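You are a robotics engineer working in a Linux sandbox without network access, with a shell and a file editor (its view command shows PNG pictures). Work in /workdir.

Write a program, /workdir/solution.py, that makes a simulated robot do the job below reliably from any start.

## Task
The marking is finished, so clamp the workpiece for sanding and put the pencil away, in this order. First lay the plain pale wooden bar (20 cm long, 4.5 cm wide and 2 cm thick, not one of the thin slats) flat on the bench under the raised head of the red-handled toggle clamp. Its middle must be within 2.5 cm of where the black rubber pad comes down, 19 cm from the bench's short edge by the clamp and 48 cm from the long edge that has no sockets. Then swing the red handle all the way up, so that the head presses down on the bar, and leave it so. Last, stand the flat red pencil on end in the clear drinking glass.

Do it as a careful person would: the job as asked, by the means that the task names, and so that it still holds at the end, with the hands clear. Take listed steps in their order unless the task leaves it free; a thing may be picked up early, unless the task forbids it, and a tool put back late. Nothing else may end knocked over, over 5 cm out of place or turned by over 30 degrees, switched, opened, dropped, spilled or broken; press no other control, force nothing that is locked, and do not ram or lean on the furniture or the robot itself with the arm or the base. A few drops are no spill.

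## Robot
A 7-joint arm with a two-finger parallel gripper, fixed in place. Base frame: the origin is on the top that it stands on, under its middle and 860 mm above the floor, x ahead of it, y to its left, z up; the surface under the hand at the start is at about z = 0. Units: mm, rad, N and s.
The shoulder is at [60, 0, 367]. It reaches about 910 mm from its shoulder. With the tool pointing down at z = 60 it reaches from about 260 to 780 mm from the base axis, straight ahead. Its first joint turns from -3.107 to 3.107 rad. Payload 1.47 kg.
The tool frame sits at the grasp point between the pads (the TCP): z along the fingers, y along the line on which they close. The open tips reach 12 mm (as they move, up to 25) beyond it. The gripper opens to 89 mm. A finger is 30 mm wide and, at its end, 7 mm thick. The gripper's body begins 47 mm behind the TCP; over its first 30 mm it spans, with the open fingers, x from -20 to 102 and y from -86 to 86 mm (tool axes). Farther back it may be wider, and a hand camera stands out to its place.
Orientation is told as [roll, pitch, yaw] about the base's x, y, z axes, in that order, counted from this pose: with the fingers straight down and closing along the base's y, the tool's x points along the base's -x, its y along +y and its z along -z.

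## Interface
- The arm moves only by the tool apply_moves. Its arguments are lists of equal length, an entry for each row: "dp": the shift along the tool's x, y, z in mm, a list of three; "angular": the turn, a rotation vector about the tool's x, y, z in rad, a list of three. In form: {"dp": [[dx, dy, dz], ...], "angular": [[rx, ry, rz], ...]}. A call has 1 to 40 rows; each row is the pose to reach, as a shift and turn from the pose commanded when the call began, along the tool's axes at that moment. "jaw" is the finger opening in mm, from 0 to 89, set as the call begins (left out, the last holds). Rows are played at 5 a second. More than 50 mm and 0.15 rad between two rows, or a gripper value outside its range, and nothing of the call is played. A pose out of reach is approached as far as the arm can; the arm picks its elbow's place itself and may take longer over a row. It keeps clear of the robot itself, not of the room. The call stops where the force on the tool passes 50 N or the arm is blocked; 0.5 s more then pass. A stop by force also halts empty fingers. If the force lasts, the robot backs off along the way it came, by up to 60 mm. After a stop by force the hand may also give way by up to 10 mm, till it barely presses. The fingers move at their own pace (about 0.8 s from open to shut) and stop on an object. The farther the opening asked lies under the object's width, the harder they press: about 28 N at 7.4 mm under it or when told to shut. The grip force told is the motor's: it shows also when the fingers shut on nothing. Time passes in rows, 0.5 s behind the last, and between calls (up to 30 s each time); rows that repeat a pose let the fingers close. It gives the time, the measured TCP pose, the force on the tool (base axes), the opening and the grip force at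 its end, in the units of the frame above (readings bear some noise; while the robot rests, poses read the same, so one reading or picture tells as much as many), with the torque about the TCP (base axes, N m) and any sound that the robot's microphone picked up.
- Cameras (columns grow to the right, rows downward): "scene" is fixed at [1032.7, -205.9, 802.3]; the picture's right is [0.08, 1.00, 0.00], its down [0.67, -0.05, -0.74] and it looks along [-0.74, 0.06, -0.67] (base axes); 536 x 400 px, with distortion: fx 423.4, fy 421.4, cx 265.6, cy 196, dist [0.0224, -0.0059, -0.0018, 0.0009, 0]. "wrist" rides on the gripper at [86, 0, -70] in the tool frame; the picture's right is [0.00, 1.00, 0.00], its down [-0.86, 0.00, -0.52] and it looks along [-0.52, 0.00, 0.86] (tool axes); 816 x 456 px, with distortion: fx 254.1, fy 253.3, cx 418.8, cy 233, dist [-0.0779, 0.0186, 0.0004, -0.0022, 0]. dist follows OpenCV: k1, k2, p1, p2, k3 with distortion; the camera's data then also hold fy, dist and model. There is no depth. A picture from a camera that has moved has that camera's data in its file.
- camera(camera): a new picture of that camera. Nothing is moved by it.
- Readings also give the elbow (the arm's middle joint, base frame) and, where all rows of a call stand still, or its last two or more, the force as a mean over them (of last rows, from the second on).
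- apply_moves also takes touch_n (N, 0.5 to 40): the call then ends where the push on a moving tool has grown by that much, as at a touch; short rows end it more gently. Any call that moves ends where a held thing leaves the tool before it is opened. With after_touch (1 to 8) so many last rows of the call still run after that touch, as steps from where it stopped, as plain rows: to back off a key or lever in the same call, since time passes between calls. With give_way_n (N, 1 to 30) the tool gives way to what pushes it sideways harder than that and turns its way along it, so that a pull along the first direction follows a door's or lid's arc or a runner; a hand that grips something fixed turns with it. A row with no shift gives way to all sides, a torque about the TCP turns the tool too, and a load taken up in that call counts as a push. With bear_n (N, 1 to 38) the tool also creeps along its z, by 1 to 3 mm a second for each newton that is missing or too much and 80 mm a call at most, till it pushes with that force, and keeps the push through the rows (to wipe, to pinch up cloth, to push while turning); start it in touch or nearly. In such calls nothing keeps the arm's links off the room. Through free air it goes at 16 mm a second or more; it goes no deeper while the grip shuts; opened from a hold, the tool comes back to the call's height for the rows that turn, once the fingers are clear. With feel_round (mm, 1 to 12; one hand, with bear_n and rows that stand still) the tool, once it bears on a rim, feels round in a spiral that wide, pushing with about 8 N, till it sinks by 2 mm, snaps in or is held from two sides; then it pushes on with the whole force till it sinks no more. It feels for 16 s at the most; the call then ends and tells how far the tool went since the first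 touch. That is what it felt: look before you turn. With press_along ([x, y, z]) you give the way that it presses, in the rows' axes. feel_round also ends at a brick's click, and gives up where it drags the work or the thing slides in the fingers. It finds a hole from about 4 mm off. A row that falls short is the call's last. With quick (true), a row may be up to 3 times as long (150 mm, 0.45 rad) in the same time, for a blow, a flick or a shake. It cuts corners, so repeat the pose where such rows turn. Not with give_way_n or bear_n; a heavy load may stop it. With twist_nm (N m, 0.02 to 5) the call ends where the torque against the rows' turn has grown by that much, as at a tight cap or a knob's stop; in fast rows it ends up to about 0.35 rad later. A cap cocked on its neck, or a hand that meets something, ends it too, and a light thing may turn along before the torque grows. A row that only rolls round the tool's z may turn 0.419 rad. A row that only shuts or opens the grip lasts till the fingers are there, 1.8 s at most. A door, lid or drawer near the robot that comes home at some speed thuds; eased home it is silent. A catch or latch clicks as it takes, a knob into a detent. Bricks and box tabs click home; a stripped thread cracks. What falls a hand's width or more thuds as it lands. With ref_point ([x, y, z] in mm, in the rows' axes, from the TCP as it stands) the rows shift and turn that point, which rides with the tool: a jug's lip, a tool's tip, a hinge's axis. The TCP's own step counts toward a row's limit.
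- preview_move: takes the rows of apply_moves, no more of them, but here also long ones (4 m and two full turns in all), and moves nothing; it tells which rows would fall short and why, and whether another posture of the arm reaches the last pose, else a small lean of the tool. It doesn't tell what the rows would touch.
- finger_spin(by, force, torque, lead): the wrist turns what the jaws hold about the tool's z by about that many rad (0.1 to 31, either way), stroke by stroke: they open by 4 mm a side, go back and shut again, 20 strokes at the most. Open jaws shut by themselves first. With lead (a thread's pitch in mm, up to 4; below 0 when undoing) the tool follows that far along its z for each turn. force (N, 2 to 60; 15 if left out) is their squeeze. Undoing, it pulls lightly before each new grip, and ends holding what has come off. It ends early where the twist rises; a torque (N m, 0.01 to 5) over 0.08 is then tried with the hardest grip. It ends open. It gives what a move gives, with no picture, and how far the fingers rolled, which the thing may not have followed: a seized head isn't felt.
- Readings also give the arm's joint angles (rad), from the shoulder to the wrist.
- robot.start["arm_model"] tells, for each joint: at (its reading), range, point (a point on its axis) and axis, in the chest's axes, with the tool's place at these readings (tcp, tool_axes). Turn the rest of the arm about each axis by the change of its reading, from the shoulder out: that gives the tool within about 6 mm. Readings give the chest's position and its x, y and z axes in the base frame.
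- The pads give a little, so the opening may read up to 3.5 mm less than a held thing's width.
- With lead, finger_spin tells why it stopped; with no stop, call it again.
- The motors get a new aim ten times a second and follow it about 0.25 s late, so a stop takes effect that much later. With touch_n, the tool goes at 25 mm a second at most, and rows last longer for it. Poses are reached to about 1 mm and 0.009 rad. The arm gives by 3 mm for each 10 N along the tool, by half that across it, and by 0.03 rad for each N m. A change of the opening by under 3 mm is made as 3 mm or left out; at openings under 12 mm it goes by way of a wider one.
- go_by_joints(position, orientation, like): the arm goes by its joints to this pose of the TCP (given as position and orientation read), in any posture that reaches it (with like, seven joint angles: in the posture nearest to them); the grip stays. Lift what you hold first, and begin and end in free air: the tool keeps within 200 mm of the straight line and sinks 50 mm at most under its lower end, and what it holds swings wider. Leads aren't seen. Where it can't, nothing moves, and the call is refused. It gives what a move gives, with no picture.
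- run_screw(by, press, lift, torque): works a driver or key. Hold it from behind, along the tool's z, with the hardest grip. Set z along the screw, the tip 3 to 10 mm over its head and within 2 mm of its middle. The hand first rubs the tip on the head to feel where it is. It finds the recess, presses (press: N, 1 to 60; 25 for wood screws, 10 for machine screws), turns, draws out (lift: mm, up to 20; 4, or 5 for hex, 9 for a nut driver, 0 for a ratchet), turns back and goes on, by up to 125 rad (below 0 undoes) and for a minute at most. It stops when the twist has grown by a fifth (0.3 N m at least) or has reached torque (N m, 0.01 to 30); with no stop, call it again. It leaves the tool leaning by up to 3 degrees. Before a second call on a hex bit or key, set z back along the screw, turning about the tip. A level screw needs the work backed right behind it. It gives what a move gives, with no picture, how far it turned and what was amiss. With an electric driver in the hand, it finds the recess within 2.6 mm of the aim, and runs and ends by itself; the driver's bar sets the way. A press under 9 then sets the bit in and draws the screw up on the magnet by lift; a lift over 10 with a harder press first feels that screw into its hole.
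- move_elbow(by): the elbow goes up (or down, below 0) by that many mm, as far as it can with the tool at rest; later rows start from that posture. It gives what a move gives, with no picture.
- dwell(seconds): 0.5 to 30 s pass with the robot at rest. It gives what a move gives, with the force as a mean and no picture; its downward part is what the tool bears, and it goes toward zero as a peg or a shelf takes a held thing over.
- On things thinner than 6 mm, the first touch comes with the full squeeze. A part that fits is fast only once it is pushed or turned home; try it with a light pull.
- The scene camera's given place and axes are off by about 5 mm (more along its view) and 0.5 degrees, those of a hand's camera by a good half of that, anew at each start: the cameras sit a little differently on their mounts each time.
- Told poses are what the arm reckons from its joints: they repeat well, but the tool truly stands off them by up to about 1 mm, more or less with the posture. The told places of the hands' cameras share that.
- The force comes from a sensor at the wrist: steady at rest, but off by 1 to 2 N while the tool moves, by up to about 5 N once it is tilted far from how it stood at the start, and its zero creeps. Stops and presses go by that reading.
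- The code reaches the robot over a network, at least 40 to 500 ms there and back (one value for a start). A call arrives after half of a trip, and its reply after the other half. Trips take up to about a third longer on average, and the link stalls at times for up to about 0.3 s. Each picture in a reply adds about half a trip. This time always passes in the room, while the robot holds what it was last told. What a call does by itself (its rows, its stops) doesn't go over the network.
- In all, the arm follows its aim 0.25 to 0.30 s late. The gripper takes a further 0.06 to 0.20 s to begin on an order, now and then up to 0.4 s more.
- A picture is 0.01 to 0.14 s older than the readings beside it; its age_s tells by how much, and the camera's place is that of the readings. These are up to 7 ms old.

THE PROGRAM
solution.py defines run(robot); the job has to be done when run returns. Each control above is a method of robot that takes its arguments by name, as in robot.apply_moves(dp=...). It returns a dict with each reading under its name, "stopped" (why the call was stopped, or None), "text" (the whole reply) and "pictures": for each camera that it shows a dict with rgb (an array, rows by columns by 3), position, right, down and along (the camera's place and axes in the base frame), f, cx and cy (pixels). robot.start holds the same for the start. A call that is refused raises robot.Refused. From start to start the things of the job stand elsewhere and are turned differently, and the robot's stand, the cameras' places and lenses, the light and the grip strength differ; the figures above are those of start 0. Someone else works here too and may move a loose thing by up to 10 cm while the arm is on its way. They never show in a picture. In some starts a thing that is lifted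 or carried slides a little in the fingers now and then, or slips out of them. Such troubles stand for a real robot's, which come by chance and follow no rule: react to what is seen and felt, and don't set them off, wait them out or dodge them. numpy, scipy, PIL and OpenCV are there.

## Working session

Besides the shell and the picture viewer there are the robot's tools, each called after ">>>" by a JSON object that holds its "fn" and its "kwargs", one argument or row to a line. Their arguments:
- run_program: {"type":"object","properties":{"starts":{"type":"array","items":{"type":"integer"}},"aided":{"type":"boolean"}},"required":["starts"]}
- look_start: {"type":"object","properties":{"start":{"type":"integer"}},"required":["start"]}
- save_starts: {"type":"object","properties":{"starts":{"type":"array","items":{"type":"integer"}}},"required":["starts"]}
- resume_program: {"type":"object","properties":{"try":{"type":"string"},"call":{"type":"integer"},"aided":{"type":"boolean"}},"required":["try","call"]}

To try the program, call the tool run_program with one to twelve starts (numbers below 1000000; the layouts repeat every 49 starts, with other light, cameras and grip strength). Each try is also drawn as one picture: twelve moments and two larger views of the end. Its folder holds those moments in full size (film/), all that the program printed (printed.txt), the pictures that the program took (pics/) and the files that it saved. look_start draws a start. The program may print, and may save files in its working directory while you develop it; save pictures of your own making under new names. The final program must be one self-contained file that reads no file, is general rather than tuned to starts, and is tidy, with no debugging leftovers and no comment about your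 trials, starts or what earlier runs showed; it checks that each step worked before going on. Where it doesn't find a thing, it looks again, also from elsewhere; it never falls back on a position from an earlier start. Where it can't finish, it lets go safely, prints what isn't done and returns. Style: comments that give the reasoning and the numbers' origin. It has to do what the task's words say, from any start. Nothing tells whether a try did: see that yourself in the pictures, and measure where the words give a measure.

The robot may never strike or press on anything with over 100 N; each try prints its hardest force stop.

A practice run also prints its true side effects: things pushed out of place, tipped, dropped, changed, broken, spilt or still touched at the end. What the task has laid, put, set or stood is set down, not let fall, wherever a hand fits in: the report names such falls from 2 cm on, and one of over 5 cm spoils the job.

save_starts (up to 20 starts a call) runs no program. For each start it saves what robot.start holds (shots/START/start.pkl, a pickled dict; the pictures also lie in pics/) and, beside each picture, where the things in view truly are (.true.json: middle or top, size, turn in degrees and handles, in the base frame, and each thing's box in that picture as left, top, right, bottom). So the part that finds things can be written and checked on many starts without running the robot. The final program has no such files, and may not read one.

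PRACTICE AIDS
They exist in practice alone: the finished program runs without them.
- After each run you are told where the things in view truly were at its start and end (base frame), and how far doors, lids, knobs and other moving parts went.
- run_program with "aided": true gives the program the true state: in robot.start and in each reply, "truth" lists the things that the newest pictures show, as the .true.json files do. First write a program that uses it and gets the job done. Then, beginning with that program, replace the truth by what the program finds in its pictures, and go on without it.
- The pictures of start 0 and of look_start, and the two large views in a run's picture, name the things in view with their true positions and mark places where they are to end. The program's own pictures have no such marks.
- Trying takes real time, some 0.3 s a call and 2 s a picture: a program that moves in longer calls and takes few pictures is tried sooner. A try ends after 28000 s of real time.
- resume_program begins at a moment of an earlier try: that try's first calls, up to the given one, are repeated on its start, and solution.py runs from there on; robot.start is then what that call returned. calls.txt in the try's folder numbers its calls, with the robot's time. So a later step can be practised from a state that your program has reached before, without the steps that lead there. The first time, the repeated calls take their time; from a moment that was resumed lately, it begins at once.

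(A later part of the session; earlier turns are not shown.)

```bash
cd /workdir; ls; ls dev; wc -l dev/p*.py
```

```text
dev
pics
runs
shots
solution.py
start0
a.png
b.png
build.sh
common.py
ds.py
lib.py
p0_head.py
p1_robot.py
p2_see.py
p2_truth.py
p3_job.py
p3_job.v1
p9_log.py
sc0.png
sc12.png
sc24.png
sheet.py
t1.py
t_ik.py
t_plan.py
t_plan2.py
t_prof.py
t_see.py
tab.py
wr0.png
wr12.png
wr24.png
x_base.py
x_rel.py
  116 dev/p0_head.py
  359 dev/p1_robot.py
  193 dev/p2_see.py
   16 dev/p2_truth.py
  589 dev/p3_job.py
   40 dev/p9_log.py
 1313 total
```

```bash
cd /workdir/dev; cat p0_head.py; cat p1_robot.py
```

```text
"""Clamp the wooden bar under the toggle clamp, then stand the pencil in the glass.

Everything is found in the pictures: first roughly from high up, then again from close by just
before it is touched. Grips and ways are chosen among many candidates by reach and clearance,
heights are felt, and each step is checked before the next begins.

Units are mm, rad and N. Places are in the base frame unless a comment says otherwise. The
clamp's frame has its origin on the bench under the lever's pivot, u along the pivot's axis
(toward the bench's middle) and v from the head toward the handle (toward the sockets).
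"""
import functools
import itertools
from collections import namedtuple

import cv2
import numpy as np
from scipy.optimize import minimize
from scipy.spatial.transform import Rotation

UP = np.array([0.0, 0.0, 1.0])
TOOL_DOWN = np.diag([-1.0, 1.0, -1.0])  # the tool's axes at orientation [0, 0, 0]

# Sizes of the things: the bar's are the task's, the others are measured in the pictures.
BAR_LENGTH, BAR_WIDTH, BAR_HEIGHT = 200.0, 45.0, 19.0
PENCIL_RED, PENCIL_POINT, PENCIL_WIDTH, PENCIL_HEIGHT = 145.0, 15.0, 14.0, 7.0
GLASS_RADIUS, GLASS_MOUTH, GLASS_HEIGHT, GLASS_FLOOR = 39.0, 36.0, 92.0, 12.0  # mouth: inner radius
PIVOT_HEIGHT = 42.0
HANDLE_DOWN, HANDLE_UP = np.radians(35.0), np.radians(90.0)  # the handle's angle over level
# The head is 80 mm long and level when shut, so in the clamp's frame the pad lands here. That is
# the task's spot, 19 cm from the short edge and 48 cm from the long one.
PAD_SPOT = np.array([0.0, -80.0, 0.0])

Place = namedtuple("Place", "x y yaw")


class GiveUp(Exception):
    """The job can't be carried on."""


class Retry(Exception):
    """A step went wrong in a way that a new look and a new attempt may mend."""


class NoWay(Retry):
    """None of the ways that were considered is both in reach and clear."""


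# ------------------------------------------------------------------------------------ geometry

def heading(angle):
    """Level unit vector(s) at this angle."""
    angle = np.asarray(angle, float)
    return np.stack([np.cos(angle), np.sin(angle), np.zeros_like(angle)], -1)


def turn(axis, angle):
    """Rotation matrix (or matrices, for an array of angles) about a unit axis."""
    x, y, z = axis
    cross = np.array([[0, -z, y], [z, 0, -x], [-y, x, 0]])
    angle = np.asarray(angle, float)[..., None, None]
    return np.eye(3) + np.sin(angle) * cross + (1 - np.cos(angle)) * (cross @ cross)


def wrap(angle, period=2 * np.pi):
    return (angle + period / 2) % period - period / 2


def to_base(place, local):
    """Points given in a thing's own frame, in the base frame."""
    return np.asarray(local, float) @ turn(UP, place.yaw).T + (place.x, place.y, 0.0)


def to_local(place, points):
    return (np.asarray(points, float) - (place.x, place.y, 0.0)) @ turn(UP, place.yaw)


def middle(place):
    return np.array([place.x, place.y, 0.0])


def apart(a, b):
    return float(np.hypot(a.x - b.x, a.y - b.y))


def tool_axes(yaw, lean=0.0):
    """Axes of a tool with its camera toward yaw and its tips swung that way by lean."""
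    return turn(UP, yaw) @ turn((0, 1, 0), -lean) @ np.diag([1.0, -1.0, -1.0])


def lever_point(angle, along, across=0.0, side=0.0):
    """A point of the lever in the clamp's frame: along the handle, toward the head, along u."""
    c, s = np.cos(angle), np.sin(angle)
    return np.array([side, along * c - across * s, PIVOT_HEIGHT + along * s + across * c])


def between(a, b, count):
    """count poses, evenly spaced, from just after pose a up to pose b."""
    share = np.arange(1, count + 1)[:, None] / count
    spin = Rotation.from_matrix(a[1].T @ b[1]).as_rotvec()
    return list(zip(a[0] + share * (b[0] - a[0]),
                    a[1] @ Rotation.from_rotvec(share * spin).as_matrix()))


def angle_between(axes_a, axes_b):
    return float(np.arccos(np.clip((np.trace(axes_a.T @ axes_b) - 1) / 2, -1, 1)))


def shifted(pose, shift):
    return pose[0] + shift, pose[1]


def backed(pose, distance):
    """The pose drawn back along the fingers."""
    return shifted(pose, -distance * pose[1][:, 2])


# ------------------------------------------------------------------------ the robot's own shape

FINGER_HALF_WIDTH = 15.0


def tip_reach(opening):
    """How far the tips stand beyond the TCP: they ride on 55 mm links, from 12 mm out to 25."""
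    return np.sqrt(55.0 ** 2 - (opening / 2 - 9.0) ** 2) - 30.0


def tip_drop(opening, lean):
    """How far the lowest finger corner of a leaning tool lies under the TCP."""
    return tip_reach(opening) * np.cos(lean) + FINGER_HALF_WIDTH * abs(np.sin(lean))


def finger_balls(opening):
    """Balls (x, y, z, radius; tool frame) that fill the fingers from their tips to the pads' top."""
    tip = tip_reach(opening)
    return np.array([(x, side * (opening / 2 + radius), tip - back, radius)
                     for side in (-1, 1) for x, back, radius in
                     ((-11, 4, 4), (0, 4, 4), (11, 4, 4), (-9, 20, 6), (9, 20, 6))])


def palm_balls(opening):
    """Balls that fill the knuckles, the tapered body, the camera on its stalk and the wrist."""
    tip = tip_reach(opening)
    balls = [(92, 0, -78, 26), (62, 0, -102, 17), (0, 0, -165, 42), (0, 0, -205, 44),
             (0, 0, -250, 48)]
    for side in (-1, 1):
        balls += [(0, side * (opening / 2 + 12), tip - 42, 15),
                  (0, side * (opening / 2 + 28), tip - 68, 15),
                  (0, side * 22, -68, 22), (0, side * 30, -95, 29), (0, side * 18, -128, 38)]
    return np.array(balls, float)


def rod_balls(start, end, radius, count):
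    return np.c_[np.linspace(start, end, count), np.full(count, radius)]


def placed(balls, positions, axes):
    """Tool-frame balls at one or many poses of the tool."""
    centres = positions[..., None, :] + balls[:, :3] @ np.swapaxes(axes, -1, -2)
    radii = np.broadcast_to(balls[:, 3:], centres.shape[:-1] + (1,))
    return np.concatenate([centres, radii], -1)


class Kinematics:
    """The arm's model from robot.start, for many postures at once."""

    def __init__(self, start):
        model, chest = start["arm_model"], np.array(start["chest position"])
        self.at = np.array(model["at"])
        self.low, self.high = np.array(model["range"]).T
        self.points = np.array(model["point"]) + chest
        self.axes = np.array(model["axis"])
        self.axes /= np.linalg.norm(self.axes, axis=1)[:, None]
        self.tcp = np.array(model["tcp"]) + chest
        self.tool = Rotation.from_matrix(np.array(model["tool_axes"]).T).as_matrix()
        self.shoulder = self.points[0]

    def forward(self, q):
        """The tool's position and axes, and each joint's point and axis."""
        spin = np.broadcast_to(np.eye(3), q.shape[:-1] + (3, 3))
        shift = np.zeros(q.shape[:-1] + (3,))
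        points, axes = [], []
        for i in range(7):
            points.append(spin @ self.points[i] + shift)
            axes.append(spin @ self.axes[i])
            spin = spin @ turn(self.axes[i], q[..., i] - self.at[i])
            shift = points[-1] - spin @ self.points[i]
        return spin @ self.tcp + shift, spin @ self.tool, np.stack(points, -2), np.stack(axes, -2)

    def inverse(self, positions, axes, q, steps):
        """Damped least squares from the postures q; gives the postures and which ones arrived."""
        lever = 250.0  # mm that weigh as much as one radian
        for step in range(steps + 1):
            at, tool, points, spins = self.forward(q)
            twist = Rotation.from_matrix(axes @ np.swapaxes(tool, 1, 2)).as_rotvec()
            error = np.c_[(positions - at) / lever, twist]
            if step == steps:
                return q, np.linalg.norm(error, axis=1) < 0.012
            rates = np.concatenate([np.cross(spins, at[:, None] - points) / lever, spins], -1)
            solve = rates @ np.linalg.inv(np.swapaxes(rates, 1, 2) @ rates + 1e-3 * np.eye(6))
            # The spare joint keeps the others off their ends, and else the elbow up.
            wish = np.maximum(self.low + 0.5 - q, 0) - np.maximum(q - self.high + 0.5, 0)
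            wish[:, 2] -= 0.2 * q[:, 2]
            wish *= 0.6 * min(1.0, (steps - 1 - step) / 3)
            rest = error - np.einsum("nji,nj->ni", rates, wish)
            change = wish + np.einsum("nij,nj->ni", solve, rest)
            change /= np.maximum(1, np.abs(change).max(1, keepdims=True) / 0.4)
            q = np.clip(q + change, self.low + 0.05, self.high - 0.05)

    def seeds(self, position, axes):
        """Elbow-up postures that face the wrist's place, with the hand rolled various ways."""
        wrist = position - 200 * axes[:, 2] - self.shoulder
        facing = np.arctan2(wrist[1], wrist[0])
        return [[facing, 0.4, 0, 1.8, 0, 1.0, roll] for roll in (-2.3, 0.0, 2.3)] + \
               [[facing - 0.7 * way, 0.6, way, 1.8, -0.5 * way, 1.0, -2.3 * way] for way in (-1, 1)]

    def strain(self, q):
        """A cost for joints near their ends, an arm nearly straight and an elbow swung aside."""
        room = np.minimum(q - self.low, self.high - q)
        straight = np.maximum(1.15 - q[..., 3], 0) / 0.4  # the arm is straight at 0.4 rad
        return ((np.maximum(0.4 - room, 0) / 0.25) ** 2).sum(-1) + straight ** 2 + 0.3 * q[..., 2] ** 2

    def link_balls(self, points):
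        """Balls that fill the arm from the elbow to the wrist (links are about 11 cm thick)."""
        share = np.linspace(0, 1, 5)[:, None]
        centres = points[..., 3:4, :] * (1 - share) + points[..., 5:6, :] * share
        return np.concatenate([centres, np.full(centres.shape[:-1] + (1,), 58.0)], -1)


# ------------------------------------------------------------------------------ what is in the way

# An upright box with a level outline that is swollen by `swell`, so it can be a cylinder too.
Block = namedtuple("Block", "place half_x half_y bottom top swell")


def box(frame, low, high):
    x, y, _ = to_base(frame, (np.array(low) + high) / 2)
    return Block(Place(x, y, frame.yaw), (high[0] - low[0]) / 2, (high[1] - low[1]) / 2,
                 low[2], high[2], 0.0)


def cylinder(x, y, radius, top):
    return Block(Place(x, y, 0.0), 0.0, 0.0, 0.0, top, radius)


# The robot's stand, measured in the scene pictures: plate, round foot, column and post.
STAND = [box(Place(0, 0, 0), (-132, -128, 65), (132, 228, 105)), cylinder(0, 0, 140, 70),
         cylinder(60, 0, 50, 330), cylinder(-95, 180, 32, 1100)]

# The bench's fittings as keep-out boxes in the clamp's frame, measured in the pictures.
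FITTINGS = [((-25, -35, 0), (25, 35, 6)), ((-12, -23, 0), (12, 23, 68)),  # clamp: foot, cheeks
            ((-178, 68, 0), (-23, 292, 42)),       # red tray
            ((108, 100, 0), (252, 240, 50)),       # charger
            ((250, 130, 0), (420, 250, 30)),       # its cord
            ((340, 185, 0), (420, 250, 130)),      # socket
            ((290, 250, 0), (1700, 340, 175)),     # back board
            ((-200, 335, 0), (580, 800, 370)),     # hood behind the bench
            ((380, 270, 0), (900, 400, 1200)),     # cable that hangs from above
            ((505, 15, 0), (635, 245, 220)),       # glue gun
            ((690, 50, 0), (870, 250, 190)),       # sander
            ((595, -135, 0), (930, -15, 55)),      # cleat with screws
            ((555, -235, 0), (800, -150, 48)),     # screwdriver
            ((880, -560, 0), (1700, 250, 220))]    # tools on the bench's other half


def lever_blocks(clamp, angle, spots):
    """Cubes round points of the lever, each given as (along, across, half size)."""
    return [box(clamp, lever_point(angle, along, across) - half, lever_point(angle, along, across) + half)
            for along, across, half in spots]


def head_blocks(clamp, angle):
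    return lever_blocks(clamp, angle, [(0, 35, 9), (0, 58, 9), (2, 80, 12), (-18, 80, 11)])


def handle_blocks(clamp, angle):
    return lever_blocks(clamp, angle, [(along, 0, 11) for along in (40, 65, 90, 113)])


def clearance(balls, blocks):
    """The least gap between the blocks and the balls (..., n, 4); below 0 they overlap."""
    x, y, z, radius = np.moveaxis(balls.astype(np.float32), -1, 0)
    least = np.full(balls.shape[:-2], 1e3, np.float32)
    for block in blocks:
        c, s = float(np.cos(block.place.yaw)), float(np.sin(block.place.yaw))
        dx, dy = x - float(block.place.x), y - float(block.place.y)
        out_x = np.abs(dx * c + dy * s) - block.half_x
        out_y = np.abs(dy * c - dx * s) - block.half_y
        level = np.sqrt(np.maximum(out_x, 0) ** 2 + np.maximum(out_y, 0) ** 2) - block.swell
        height = np.maximum(np.maximum(z - block.top, block.bottom - z), 0)
        gap = np.sqrt(np.maximum(level, 0) ** 2 + height ** 2) - radius
        least = np.minimum(least, gap.min(-1))
    return least


def over_bench(balls):
    return (balls[..., 2] - balls[..., 3]).min(-1)


def crowding(gap):
    """A cost for a gap: none from 30 mm on, and forbidding under the 4 mm that the cameras miss by."""
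    return np.where(gap < 4, np.inf, 4 * (np.maximum(30 - gap, 0) / 26) ** 3)


def path_crowding(path, opening, blocks, load=None):
    """The crowding of the hand, and of what it holds, along a list of poses."""
    positions, axes = map(np.array, zip(*path))
    palm = placed(palm_balls(opening), positions, axes)
    rest = finger_balls(opening) if load is None else np.r_[finger_balls(opening), load]
    gap = min(clearance(palm, blocks).min(), over_bench(palm).min(),
              clearance(placed(rest, positions, axes), blocks).min())
    return float(crowding(gap))


# -------------------------------------------------------------------------------------- moving

# A candidate: its cost so far, the poses that the tool is to run through, and what it stands for.
Option = namedtuple("Option", "cost path choice")


class Arm:
    """The robot's controls in base-frame poses, with its last readings."""

    def __init__(self, robot):
        self.robot = robot
        self.model = Kinematics(robot.start)
        self.load = None  # tool-frame balls that fill what the hand holds
        self.note(robot.start)

    def note(self, reply):
        axes = Rotation.from_euler("xyz", reply["orientation"]).as_matrix() @ TOOL_DOWN
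        self.pose = (np.array(reply["position"], float), axes)
        self.q = np.array(reply["joint angles"], float)
        self.opening = float(reply["gripper_width"])
        self.force = np.array(reply["contact_force"], float)
        return reply["stopped"]

    def rows(self, poses):
        position, axes = self.pose
        return dict(dp=[(axes.T @ (p - position)).tolist() for p, _ in poses],
                    angular=[Rotation.from_matrix(axes.T @ a).as_rotvec().tolist() for _, a in poses])

    def reaches(self, path):
        """Whether the robot itself expects to get through these poses from where it stands."""
        some = [path[i] for i in np.unique(np.linspace(0, len(path) - 1, 40).round().astype(int))]
        return "would fall short" not in self.robot.preview_move(**self.rows(some))

    def move(self, *poses, step=25.0, **settings):
        """Straight lines through the poses, at step mm a row. Gives why it stopped, or None."""
        rows, last = [], self.pose
        for pose in poses:
            count = max(np.linalg.norm(pose[0] - last[0]) / step, angle_between(last[1], pose[1]) / 0.1)
            rows += between(last, pose, max(1, int(np.ceil(count))))
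            last = pose
        for first in range(0, len(rows), 40):
            batch = rows[first:first + 40]
            stopped = self.note(self.robot.apply_moves(**self.rows(batch), **settings))
            if stopped:
                return stopped
            # A pose out of reach isn't reported as a stop. Under load the arm gives 0.3 mm a newton.
            if np.linalg.norm(self.pose[0] - batch[-1][0]) > 5 + 0.4 * np.linalg.norm(self.force):
                return "the arm fell short"
        return None

    def must_move(self, *poses, **settings):
        stopped = self.move(*poses, **settings)
        if stopped:
            raise Retry(stopped)

    def set_jaw(self, opening):
        self.move(self.pose, jaw=float(opening))

    def feel_down(self, lowest, push):
        """Sink till something pushes back, at most to this height. Tells whether something did."""
        position, axes = self.pose
        stopped = self.move((np.r_[position[:2], lowest], axes), step=2.0, touch_n=push)
        if stopped and "force" not in stopped:
            raise Retry(stopped)
        return bool(stopped)

    def rank(self, options, blocks, stay=False):
        """The options that the arm can run through, best first, each with the posture to begin in.

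        With stay, only the posture that the arm has now is considered."""
        options = sorted((o for o in options if np.isfinite(o.cost)), key=lambda o: o.cost)[:400]
        if not options:
            return []
        seeds = [[self.q] + ([] if stay else self.model.seeds(*o.path[0])) for o in options]
        owner = np.repeat(np.arange(len(options)), len(seeds[0]))
        q = np.concatenate(seeds)
        cost = np.array([options[i].cost for i in owner])
        worst = np.zeros(len(q))
        for k in range(max(len(o.path) for o in options)):
            poses = [options[i].path[min(k, len(options[i].path) - 1)] for i in owner]
            before = q
            q, arrived = self.model.inverse(*map(np.array, zip(*poses)), q, 5 if k else 30)
            if k == 0:
                first = q
                cost = cost + 0.05 * np.abs(q - self.q).sum(1)
            else:
                arrived &= np.abs(q - before).max(1) < 0.9
            links = self.model.link_balls(self.model.forward(q)[2])
            gap = np.minimum(clearance(links, blocks), over_bench(links))
            worst = np.maximum(worst, self.model.strain(q) + crowding(gap))
            keep = arrived & np.isfinite(worst)
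            owner, q, first, cost, worst = (a[keep] for a in (owner, q, first, cost, worst))
            if not len(q):
                return []
        ranked = {}
        for i in np.argsort(cost + worst):
            ranked.setdefault(owner[i], (options[owner[i]]._replace(cost=cost[i] + worst[i]), first[i]))
        return list(ranked.values())

    def posture_gap(self, q, blocks):
        positions, axes, points, _ = self.model.forward(q)
        hand = [finger_balls(self.opening), palm_balls(self.opening)]
        hand = placed(np.concatenate(hand + ([] if self.load is None else [self.load])), positions, axes)
        balls = np.concatenate([hand, self.model.link_balls(points)], -2)
        return np.minimum(clearance(balls, blocks), over_bench(balls))

    def joint_route(self, goal, blocks):
        """Postures from here to goal: straight, or by way of the nearest posture that stays clear."""
        wanted = min(35.0, self.posture_gap(np.array([self.q, goal]), blocks).min() - 3)
        random = np.random.default_rng(0)
        spread = np.linspace(0, 1, 500)[:, None] * (0.5, 0.7, 0.3, 0.7, 0.6, 0.8, 0.5)
        share = random.uniform(0.2, 0.8, (500, 1))
        vias = self.q + share * (goal - self.q) + spread * random.normal(size=(500, 7))
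        for via in np.clip(vias, self.model.low + 0.15, self.model.high - 0.15):
            way = np.r_[np.linspace(self.q, via, 25), np.linspace(via, goal, 25)]
            if self.posture_gap(way, blocks).min() >= wanted:
                return [via, goal] if (via != vias[0]).any() else [goal]
        raise NoWay("no clear way for the arm")

    def travel(self, pose, goal, blocks):
        """Go through free air to a pose, and arrive in the posture goal.

        The hops are short, so that the arm stays near the way that was checked."""
        last = self.q
        hops = []
        for via in self.joint_route(goal, blocks):
            count = int(np.ceil(np.abs((via - last) * (1, 1, 1, 1, 0.7, 0.7, 0.4)).max() / 0.7))
            hops += list(np.linspace(last, via, max(count, 1) + 1)[1:])
            last = via
        for q in hops:
            position, axes = pose if q is hops[-1] else self.model.forward(q)[:2]
            orientation = Rotation.from_matrix(axes @ TOOL_DOWN).as_euler("xyz")
            try:
                reply = self.robot.go_by_joints(position=position.tolist(), like=q.tolist(),
                                                orientation=orientation.tolist())
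            except self.robot.Refused as refusal:
                if self.move((position, axes), step=30.0):
                    raise NoWay(f"the arm can't get there ({refusal})")
            else:
                if self.note(reply):
                    raise Retry(reply["stopped"])

    def begin(self, options, blocks):
        """Travel to the first pose of the best option that the robot can run through; give it."""
        trouble, trips, standing_at = "no way that is in reach and clear", 0, None
        for option, posture in self.rank(options, blocks)[:30]:
            if standing_at is None or np.abs(posture - standing_at).max() > 0.05:
                trips += 1
                if trips > 4:
                    break
                standing_at = None
                try:
                    self.travel(option.path[0], posture, blocks)
                except NoWay as failure:
                    trouble = str(failure)
                    continue
                standing_at = posture
            if len(option.path) == 1 or self.reaches(option.path):
                return option
        raise NoWay(trouble)
```

```bash
cd /workdir/dev; cat p2_see.py; cat p2_truth.py; cat p9_log.py; cat build.sh; cat lib.py; cat ds.py; cat t_see.py
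```

```text
# -------------------------------------------------------------------------------------- seeing
#
# Each thing is a set of probes at known 3-D points. A place is scored by reading the picture at
# these points and comparing neighbours, so neither exposure nor colour cast enters.

class View:
    """A picture without lens distortion, as maps that are NaN where the bench can't be seen."""

    def __init__(self, picture, hand=None):
        """hand: for the wrist camera, the tool's pose and the fingers' opening."""
        rgb = np.asarray(picture["rgb"], np.float32)
        lens = np.array([[picture["f"], 0, picture["cx"]],
                         [0, picture.get("fy", picture["f"]), picture["cy"]], [0, 0, 1]])
        margin = 40  # px by which the straightened picture may outgrow the bent one
        ideal = lens + [[0, 0, margin], [0, 0, margin], [0, 0, 0]]
        size = (rgb.shape[1] + 2 * margin, rgb.shape[0] + 2 * margin)
        bend = cv2.initUndistortRectifyMap(lens, np.array(picture.get("dist", np.zeros(5)), float),
                                           None, ideal, size, cv2.CV_32FC1)
        # The 10 grey levels keep the grain in black parts from counting as colour.
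        logs = np.log(cv2.GaussianBlur(rgb, (0, 0), 0.6) + 10)
        red, green, blue = (cv2.remap(logs[..., i].copy(), *bend, cv2.INTER_LINEAR, borderValue=np.nan)
                            for i in range(3))
        self.position = np.array(picture["position"], float)
        axes = Rotation.from_matrix([picture["right"], picture["down"], picture["along"]]).as_matrix()
        self.matrix = ideal @ np.c_[axes, -axes @ self.position]
        self.hand = hand
        if hand:
            green[self.hand_outline(size) > 0] = np.nan
        # Wood gets darker from red to green to blue in even steps; red paint drops at once.
        self.maps = {"light": (red + green + blue) / 3, "red": red - 2 * green + blue,
                     "grey": blue - red + 0 * green}

    def pixels(self, points):
        seen = np.asarray(points) @ self.matrix[:, :3].T + self.matrix[:, 3]
        return seen[..., :2] / np.maximum(seen[..., 2:], 1.0)

    def hand_outline(self, size):
        """The pixels that the fingers and the palm cover, a little generously."""
        (position, axes), opening = self.hand
        tip, inner = tip_reach(opening), opening / 2 - 1
        parts = [[(-25, 25), (-50, 50), (-110, -46)]]
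        for side in (-1, 1):
            parts += [[(-17, 17), (side * inner, side * (inner + thick)), (tip - far, tip - near)]
                      for thick, near, far in ((10, -1, 20), (14, 20, 44), (21, 44, 60), (34, 58, 85))]
        mask = np.zeros(size[::-1], np.uint8)
        for spans in parts:
            corners = self.pixels(position + np.array(list(itertools.product(*spans))) @ axes.T)
            cv2.fillConvexPoly(mask, cv2.convexHull(corners.round().astype(np.int32)), 1)
        return mask

    def read(self, name, places, probes):
        """A map's values for probes (..., 3) of a thing at each of the places (n, 3): (n, ...)."""
        x, y, z = probes.reshape(-1, 3).T
        ex, ey, ez, shift = self.matrix.T[:, :, None]
        # Picture coordinates are linear in x, y, cos(yaw) and sin(yaw) till they are divided by depth.
        weights = np.stack([ex + 0 * x, ey + 0 * x, ex * x + ey * y, ey * x - ex * y, ez * z + shift], 1)
        terms = np.c_[places[:, :2], np.cos(places[:, 2]), np.sin(places[:, 2]), np.ones(len(places))]
        column, row, depth = terms.astype(np.float32) @ weights.astype(np.float32)
        depth = np.maximum(depth, 1.0)
        values = cv2.remap(self.maps[name], column / depth, row / depth, cv2.INTER_LINEAR, borderValue=np.nan)
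        return values.reshape(len(places), *probes.shape[:-1])

    def at(self, name, points):
        return self.read(name, np.zeros((1, 3)), points)[0]


def agreement(contrast, usual, hidden=0.0):
    """How well probes show a contrast, over the last axis: 0 for none, near 1 from the usual on."""
    return np.where(np.isfinite(contrast), np.tanh(np.maximum(contrast, 0) / usual), hidden).mean(-1)


def outline_probes(length, width, height, reaches):
    """Probes at these distances outside a rectangle: (distance, side or end, station, 3)."""
    stations = np.linspace(-0.44, 0.44, 6)
    probes = np.full((len(reaches), 4, len(stations), 3), float(height))
    for i, out in enumerate(reaches):
        for edge, side in enumerate((-1, 1)):
            probes[i, edge, :, 0], probes[i, edge, :, 1] = stations * length, side * (width / 2 + out)
            probes[i, edge + 2, :, 0], probes[i, edge + 2, :, 1] = side * (length / 2 + out), stations * 0.7 * width
    return probes


def outline_score(contrast, usual):
    """The worse side and the worse end count extra, which rules out the slats: they are shorter."""
    edges = agreement(contrast, usual, hidden=0.25)
    return 0.6 * edges.mean(1) + 0.25 * edges[:, :2].min(1) + 0.15 * edges[:, 2:].min(1)


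def bar_score(view, places, reach):
    """The bar's top is lighter than the shade round it.

    At a far end the bar hides that shade, and the step is small, or only a thin dark line."""
    probes = outline_probes(BAR_LENGTH, BAR_WIDTH, BAR_HEIGHT, (-reach, reach / 3, reach))
    inside, edge, outside = np.moveaxis(view.read("light", places, probes), 1, 0)
    return outline_score(inside - np.minimum(edge, outside), np.array([[0.25], [0.25], [0.12], [0.12]]))


def pencil_score(view, places, reach):
    """The pencil's sides are as red as its top, so its outline is that at half its height."""
    probes = outline_probes(PENCIL_RED, PENCIL_WIDTH, PENCIL_HEIGHT / 2, (-reach, reach))
    inside, outside = np.moveaxis(view.read("red", places, probes), 1, 0)
    return outline_score(inside - outside, 0.3)


def glass_score(view, places, reach):
    """Clear glass shows little but its rim, which is a thin dark ring."""
    radii = GLASS_RADIUS - 1 + np.array([-reach - 2, 0, reach + 2])
    probes = radii[:, None, None] * heading(np.arange(24) * np.pi / 12) + GLASS_HEIGHT * UP
    inside, rim, outside = np.moveaxis(view.read("light", places, probes), 1, 0)
    return agreement(np.minimum(inside, outside) - rim, 0.12)


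def foot_score(view, places, reach):
    """The clamp's foot is a grey steel plate of 50 by 70 mm."""
    inside, outside = np.moveaxis(view.read("grey", places, outline_probes(50, 70, 3, (-reach, reach))), 1, 0)
    return agreement(inside - outside, 0.2).mean(1)


def handle_score(view, places, reach, angle):
    """The handle's red grip is 18 mm thick, and runs from 52 to 122 mm from the pivot."""
    pairs = [[lever_point(angle, along, 0, side * (9 + out)) for out in (-reach, reach)]
             for side in (-1, 1) for along in (62, 78, 94, 110)]
    pairs += [[lever_point(angle, 122 + out, across) for out in (-reach, reach)] for across in (-4, 4)]
    red = view.read("red", places, np.array(pairs))
    return agreement(red[..., 0] - red[..., 1], 0.3)


def clamp_score(view, places, reach):
    """The open clamp: foot, handle, and the black pad of 20 mm on the raised head."""
    pad = lever_point(HANDLE_DOWN, -20, 80)
    probes = pad + np.array([10 - reach, 10 + reach])[:, None, None] * heading(np.linspace(-np.pi, 0, 5))
    inside, outside = np.moveaxis(view.read("light", places, probes), 1, 0)
    return (0.45 * foot_score(view, places, reach) + 0.35 * handle_score(view, places, reach, HANDLE_DOWN)
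            + 0.2 * agreement(outside - inside, 0.5))


Kind = namedtuple("Kind", "score step yaws least")
KINDS = {"bar": Kind(bar_score, 6.0, np.radians(np.arange(0, 180, 4)), 0.6),
         "pencil": Kind(pencil_score, 6.0, np.radians(np.arange(0, 180, 5)), 0.6),
         "glass": Kind(glass_score, 2.0, [0.0], 0.5),
         "clamp": Kind(clamp_score, 6.0, np.radians(np.arange(0, 360, 6)), 0.6)}


def spots_round(centre, radius, step):
    offsets = np.stack(np.meshgrid(*[np.arange(-radius, radius, step)] * 2), -1).reshape(-1, 2)
    return offsets[np.hypot(*offsets.T) < radius] + centre[:2]


def climb(score, start, reach):
    """From a place up to the nearest top of score(places, reach), on ever finer grids."""
    best = np.array(start, float)
    grid = np.array(list(itertools.product((0, -1, 1, -2, 2), repeat=3))) * (0.6, 0.6, 0.006) * reach
    for shrink in (1, 0.5, 0.25, 0.125):
        scores = score(best + shrink * grid, reach)
        best = best + shrink * grid[scores.argmax()]
    return float(scores.max()), Place(*best)


def sightings(name, view, spots):
    """The likeliest places of a thing round these spots (x, y), with their scores, best first."""
    kind = KINDS[name]
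    score = functools.partial(kind.score, view)
    column, row = view.pixels(np.c_[spots, np.zeros(len(spots))]).T
    rows, columns = view.maps["light"].shape
    spots = spots[(column > 0) & (column < columns) & (row > -60) & (row < rows)]
    places = np.c_[np.repeat(spots, len(kind.yaws), 0), np.tile(kind.yaws, len(spots))]
    scores = np.concatenate([score(places[i:i + 8000], kind.step) for i in range(0, len(places), 8000)] + [[]])
    found = []
    while len(found) < 6 and (scores > 0).any():
        rough = places[scores.argmax()]
        scores[np.hypot(*(places - rough)[:, :2].T) < 20] = 0
        _, place = climb(score, rough, 4.0)
        # Long edges fit anywhere along them, and faint ends don't show on the rough grid.
        line = place + np.arange(-50, 51)[:, None] * heading(place.yaw)
        found.append(climb(score, line[score(line, 2.5).argmax()], 2.0))
    return sorted(found, reverse=True)


def handle_angle(view, clamp):
    angles = np.radians(np.arange(30, 96))
    scores = [handle_score(view, np.array([clamp]), 4.0, angle)[0] for angle in angles]
    return max(scores), angles[np.argmax(scores)]


def pencil_in_hand(view, end, direction):
    (position, axes), _ = view.hand
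    camera = (view.position - position) @ axes
    stations = end - np.arange(25, 90, 4)[:, None] * direction
    across = np.arange(-16, 16.1, 0.25)
    red = view.at("red", position + (stations[:, None] + across[:, None] * (0, 1, 0)) @ axes.T)
    slope = np.nan_to_num(cv2.GaussianBlur(np.gradient(red, axis=1), (0, 0), 2, sigmaY=0.01))
    left, right = across[slope.argmax(1)], across[slope.argmin(1)]
    return stations, camera, right - left, (left + right) / 2
TR={}
NM=dict(bar='burnt-ended scribe strip',pencil='carpenter pencil',glass='tumbler',cl='toggle clamp lever')
class View:
    def __init__(s,pic,camera,arm): s.pose=arm.pose
def _pl(n):
    t=TR.get(NM[n]); return t and Place(t['centre'][0],t['centre'][1],np.radians(t['yaw']))
def find_bar(v,a,r): return _pl('bar')
def find_pencil(v,a,r): return _pl('pencil')
def find_glass(v,a,r): return _pl('glass')
def find_clamp(v):
    c=TR[NM['cl']]; return Place(c['pivot'][0],c['pivot'][1],np.arctan2(c['axis'][1],c['axis'][0]))
def fit_clamp(v,g): return find_clamp(v)
def handle_angle(v,c): return HANDLE_DOWN+np.radians(TR[NM['cl']]['now'])
def pencil_in_hand(v,e,d): return e,d
def pencil_in_glass(v,g):
    t=TR[NM['pencil']]; print(t); return t['centre'][2]>40


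import pickle as _pk, time as _tm, sys as _sys
_run=run
TR=globals().get('TR',{})
class _Spy:
    def __init__(s,r):
        s._r=r; s.start=r.start; s.Refused=r.Refused; s.n=0; s.k=0; s.last=r.start; s.peak=0
        for t in r.start.get('truth',[]) or []: TR[t['name']]=t
        _pk.dump({k:v for k,v in r.start.items() if k!='pictures'},open('start.pkl','wb'))
    def __getattr__(s,n):
        f=getattr(s._r,n)
        def g(**k):
            s.k+=1
            st=[];fr=_sys._getframe(1)
            while fr:
                if fr.f_code.co_filename==g.__code__.co_filename: st.append(fr.f_code.co_name)
                fr=fr.f_back
            st='/'.join(x for x in st[::-1] if x not in('run','work','must_move','move','<module>'))
            try: o=f(**k)
            except s.Refused as e: print(f'  #{s.k} {st} {n} REFUSED {e}'); raise
            for t in o.get('truth',[]) or []: TR[t['name']]=t
            if n=='camera':
                p=dict(o['pictures'][k['camera']]); p['rgb']=cv2.imencode('.png',np.ascontiguousarray(p['rgb']))[1]
                _pk.dump(dict(pic=p,camera=k['camera'],reading={a:b for a,b in s.last.items() if a not in('pictures','truth','arm_model')},truth=dict(TR),seen=[t['name'] for t in o.get('truth',[]) or []],stack=st,call=s.k),open(f'v{s.n:03d}.pkl','wb')); print(f'  #{s.k} {st} PIC v{s.n:03d} {k["camera"]}'); s.n+=1
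            elif n=='preview_move':
                if 'would fall short' in o: print(f'  #{s.k} {st} PREVIEW',o['text'])
            else:
                s.last=o
                print(f'  #{s.k} {st} {n[:5]} t={o["t"]} p={o["position"]} F={o["contact_force"]} w={o["gripper_width"]} q={np.round(o["joint angles"],1).tolist()}',('like '+str(np.round(k['like'],1).tolist())) if 'like' in k and np.abs(np.array(k['like'])-o['joint angles']).max()>.2 else '',(o['stopped'] or '')[:70],*[l for l in o['text'].split('\n') if 'sound' in l or 'hear' in l])
            return o
        return g
def run(robot):
    import io,contextlib
    t=_tm.process_time(); buf=io.StringIO()
    try:
        with contextlib.redirect_stdout(buf): _run(_Spy(robot))
    finally:
        open('log.txt','w').write(buf.getvalue())
        print('\n'.join(l[:200] for l in buf.getvalue().split('\n') if l and (not l.startswith('  ') or 'REFUSED' in l))[-900:]); print('cpu',round(_tm.process_time()-t))
#!/bin/bash
# build.sh truth | log | final
cd /workdir/dev
case $1 in
truth) cat p0_head.py p1_robot.py p2_truth.py p3_job.py p9_log.py;;
log) cat p0_head.py p1_robot.py p2_see.py p3_job.py p9_log.py;;
final) cat p0_head.py p1_robot.py p2_see.py p3_job.py;;
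esac > ../solution.py
exec(''.join(open('/workdir/dev/'+f).read() for f in('p0_head.py','p1_robot.py','p2_see.py')))
from ds import *
from sheet import sheet
def mkview(v):
    r=v['reading']
    pose=(np.array(r['position'],float),Rotation.from_euler('xyz',r['orientation']).as_matrix()@TOOL_DOWN)
    return View(v['pic'],(pose,r['gripper_width']) if v['camera']=='wrist' else None)
def tplace(v,k):
    t=v['truth'].get(NAMES[k])
    if not t: return None
    if k=='cl': return Place(t['pivot'][0],t['pivot'][1],np.arctan2(t['axis'][1],t['axis'][0]))
    return Place(t['centre'][0],t['centre'][1],np.radians(t['yaw']))
import pickle,glob,cv2,numpy as np
def loadv(f):
    d=pickle.load(open(f,'rb')); d['pic']['rgb']=cv2.imdecode(d['pic']['rgb'],1); d['file']=f; return d
def runviews(r): return [loadv(f) for f in sorted(glob.glob(f'/workdir/runs/{r}/v*.pkl'))]
from common import *
import os
def allruns(): return sorted(os.path.basename(os.path.dirname(f)) for f in glob.glob('/workdir/runs/*/v000.pkl'))
import sys,time
from lib import *
name=sys.argv[1]; k=dict(bar='bar',pencil='pen',glass='gl',clamp='cl')[name]
want=dict(bar=('lay_bar/locate/look_down','lay_bar/pick','inspect_clamp/look_down'),pencil=('take_pencil/locate','take_pencil/pick'),glass=('take_pencil/locate','stand_pencil/look','inspect_glass','check_glass'),clamp=('find_things/look_down',))[name]
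rows=[]
for r in [r for r in allruns() if r[:3] not in('011','012')]:
    V=runviews(r); last=None
    for i,v in enumerate(V):
        st=v['stack']; w=[x for x in want if x in st]
        if not w: continue
        if 'take_pencil/locate' in st:
            first='take_pencil/locate' not in V[i-1]['stack']
            if first!=(name=='glass'): continue
        p=tplace(v,k)
        if p is None: continue
        view=mkview(v); t=time.time(); f=sightings(name,view,spots_round(np.array(p)+(17,-23,0),130,KINDS[name].step)); t=time.time()-t
        good=[x for x in f if apart(x[1],p)<(12 if v['camera']=='wrist' else 25)]; bad=[x for x in f if apart(x[1],p)>25]
        e=to_local(p,middle(good[0][1]))[:2] if good else (np.nan,np.nan)
        rows.append((w[0]+v['camera'][0],r,i,good[0][0] if good else 0,bad[0][0] if bad else 0,*e,np.degrees(wrap(good[0][1].yaw-p.yaw,np.pi)) if good and name!='glass' else np.nan,t))
pickle.dump(rows,open(f'/tmp/see_{name}.pkl','wb'))
for w in sorted({x[0] for x in rows}):
    R=[x for x in rows if x[0]==w]; A=np.array([x[3:] for x in R],float)
    print(w,len(R),'true',np.percentile(A[:,0],[0,10,50]).round(2),'false',np.percentile(A[:,1],[50,90,100]).round(2),'rms',np.sqrt(np.nanmean(A[:,2:5]**2,0)).round(1),'max',np.nanmax(np.abs(A[:,2:5]),0).round(1),'t',A[:,5].mean().round(2))
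    print('   worst',[(x[1][2:],x[2],round(x[3],2),round(x[4],2)) for x in sorted(R,key=lambda x:x[3]-x[4])[:5]])
```

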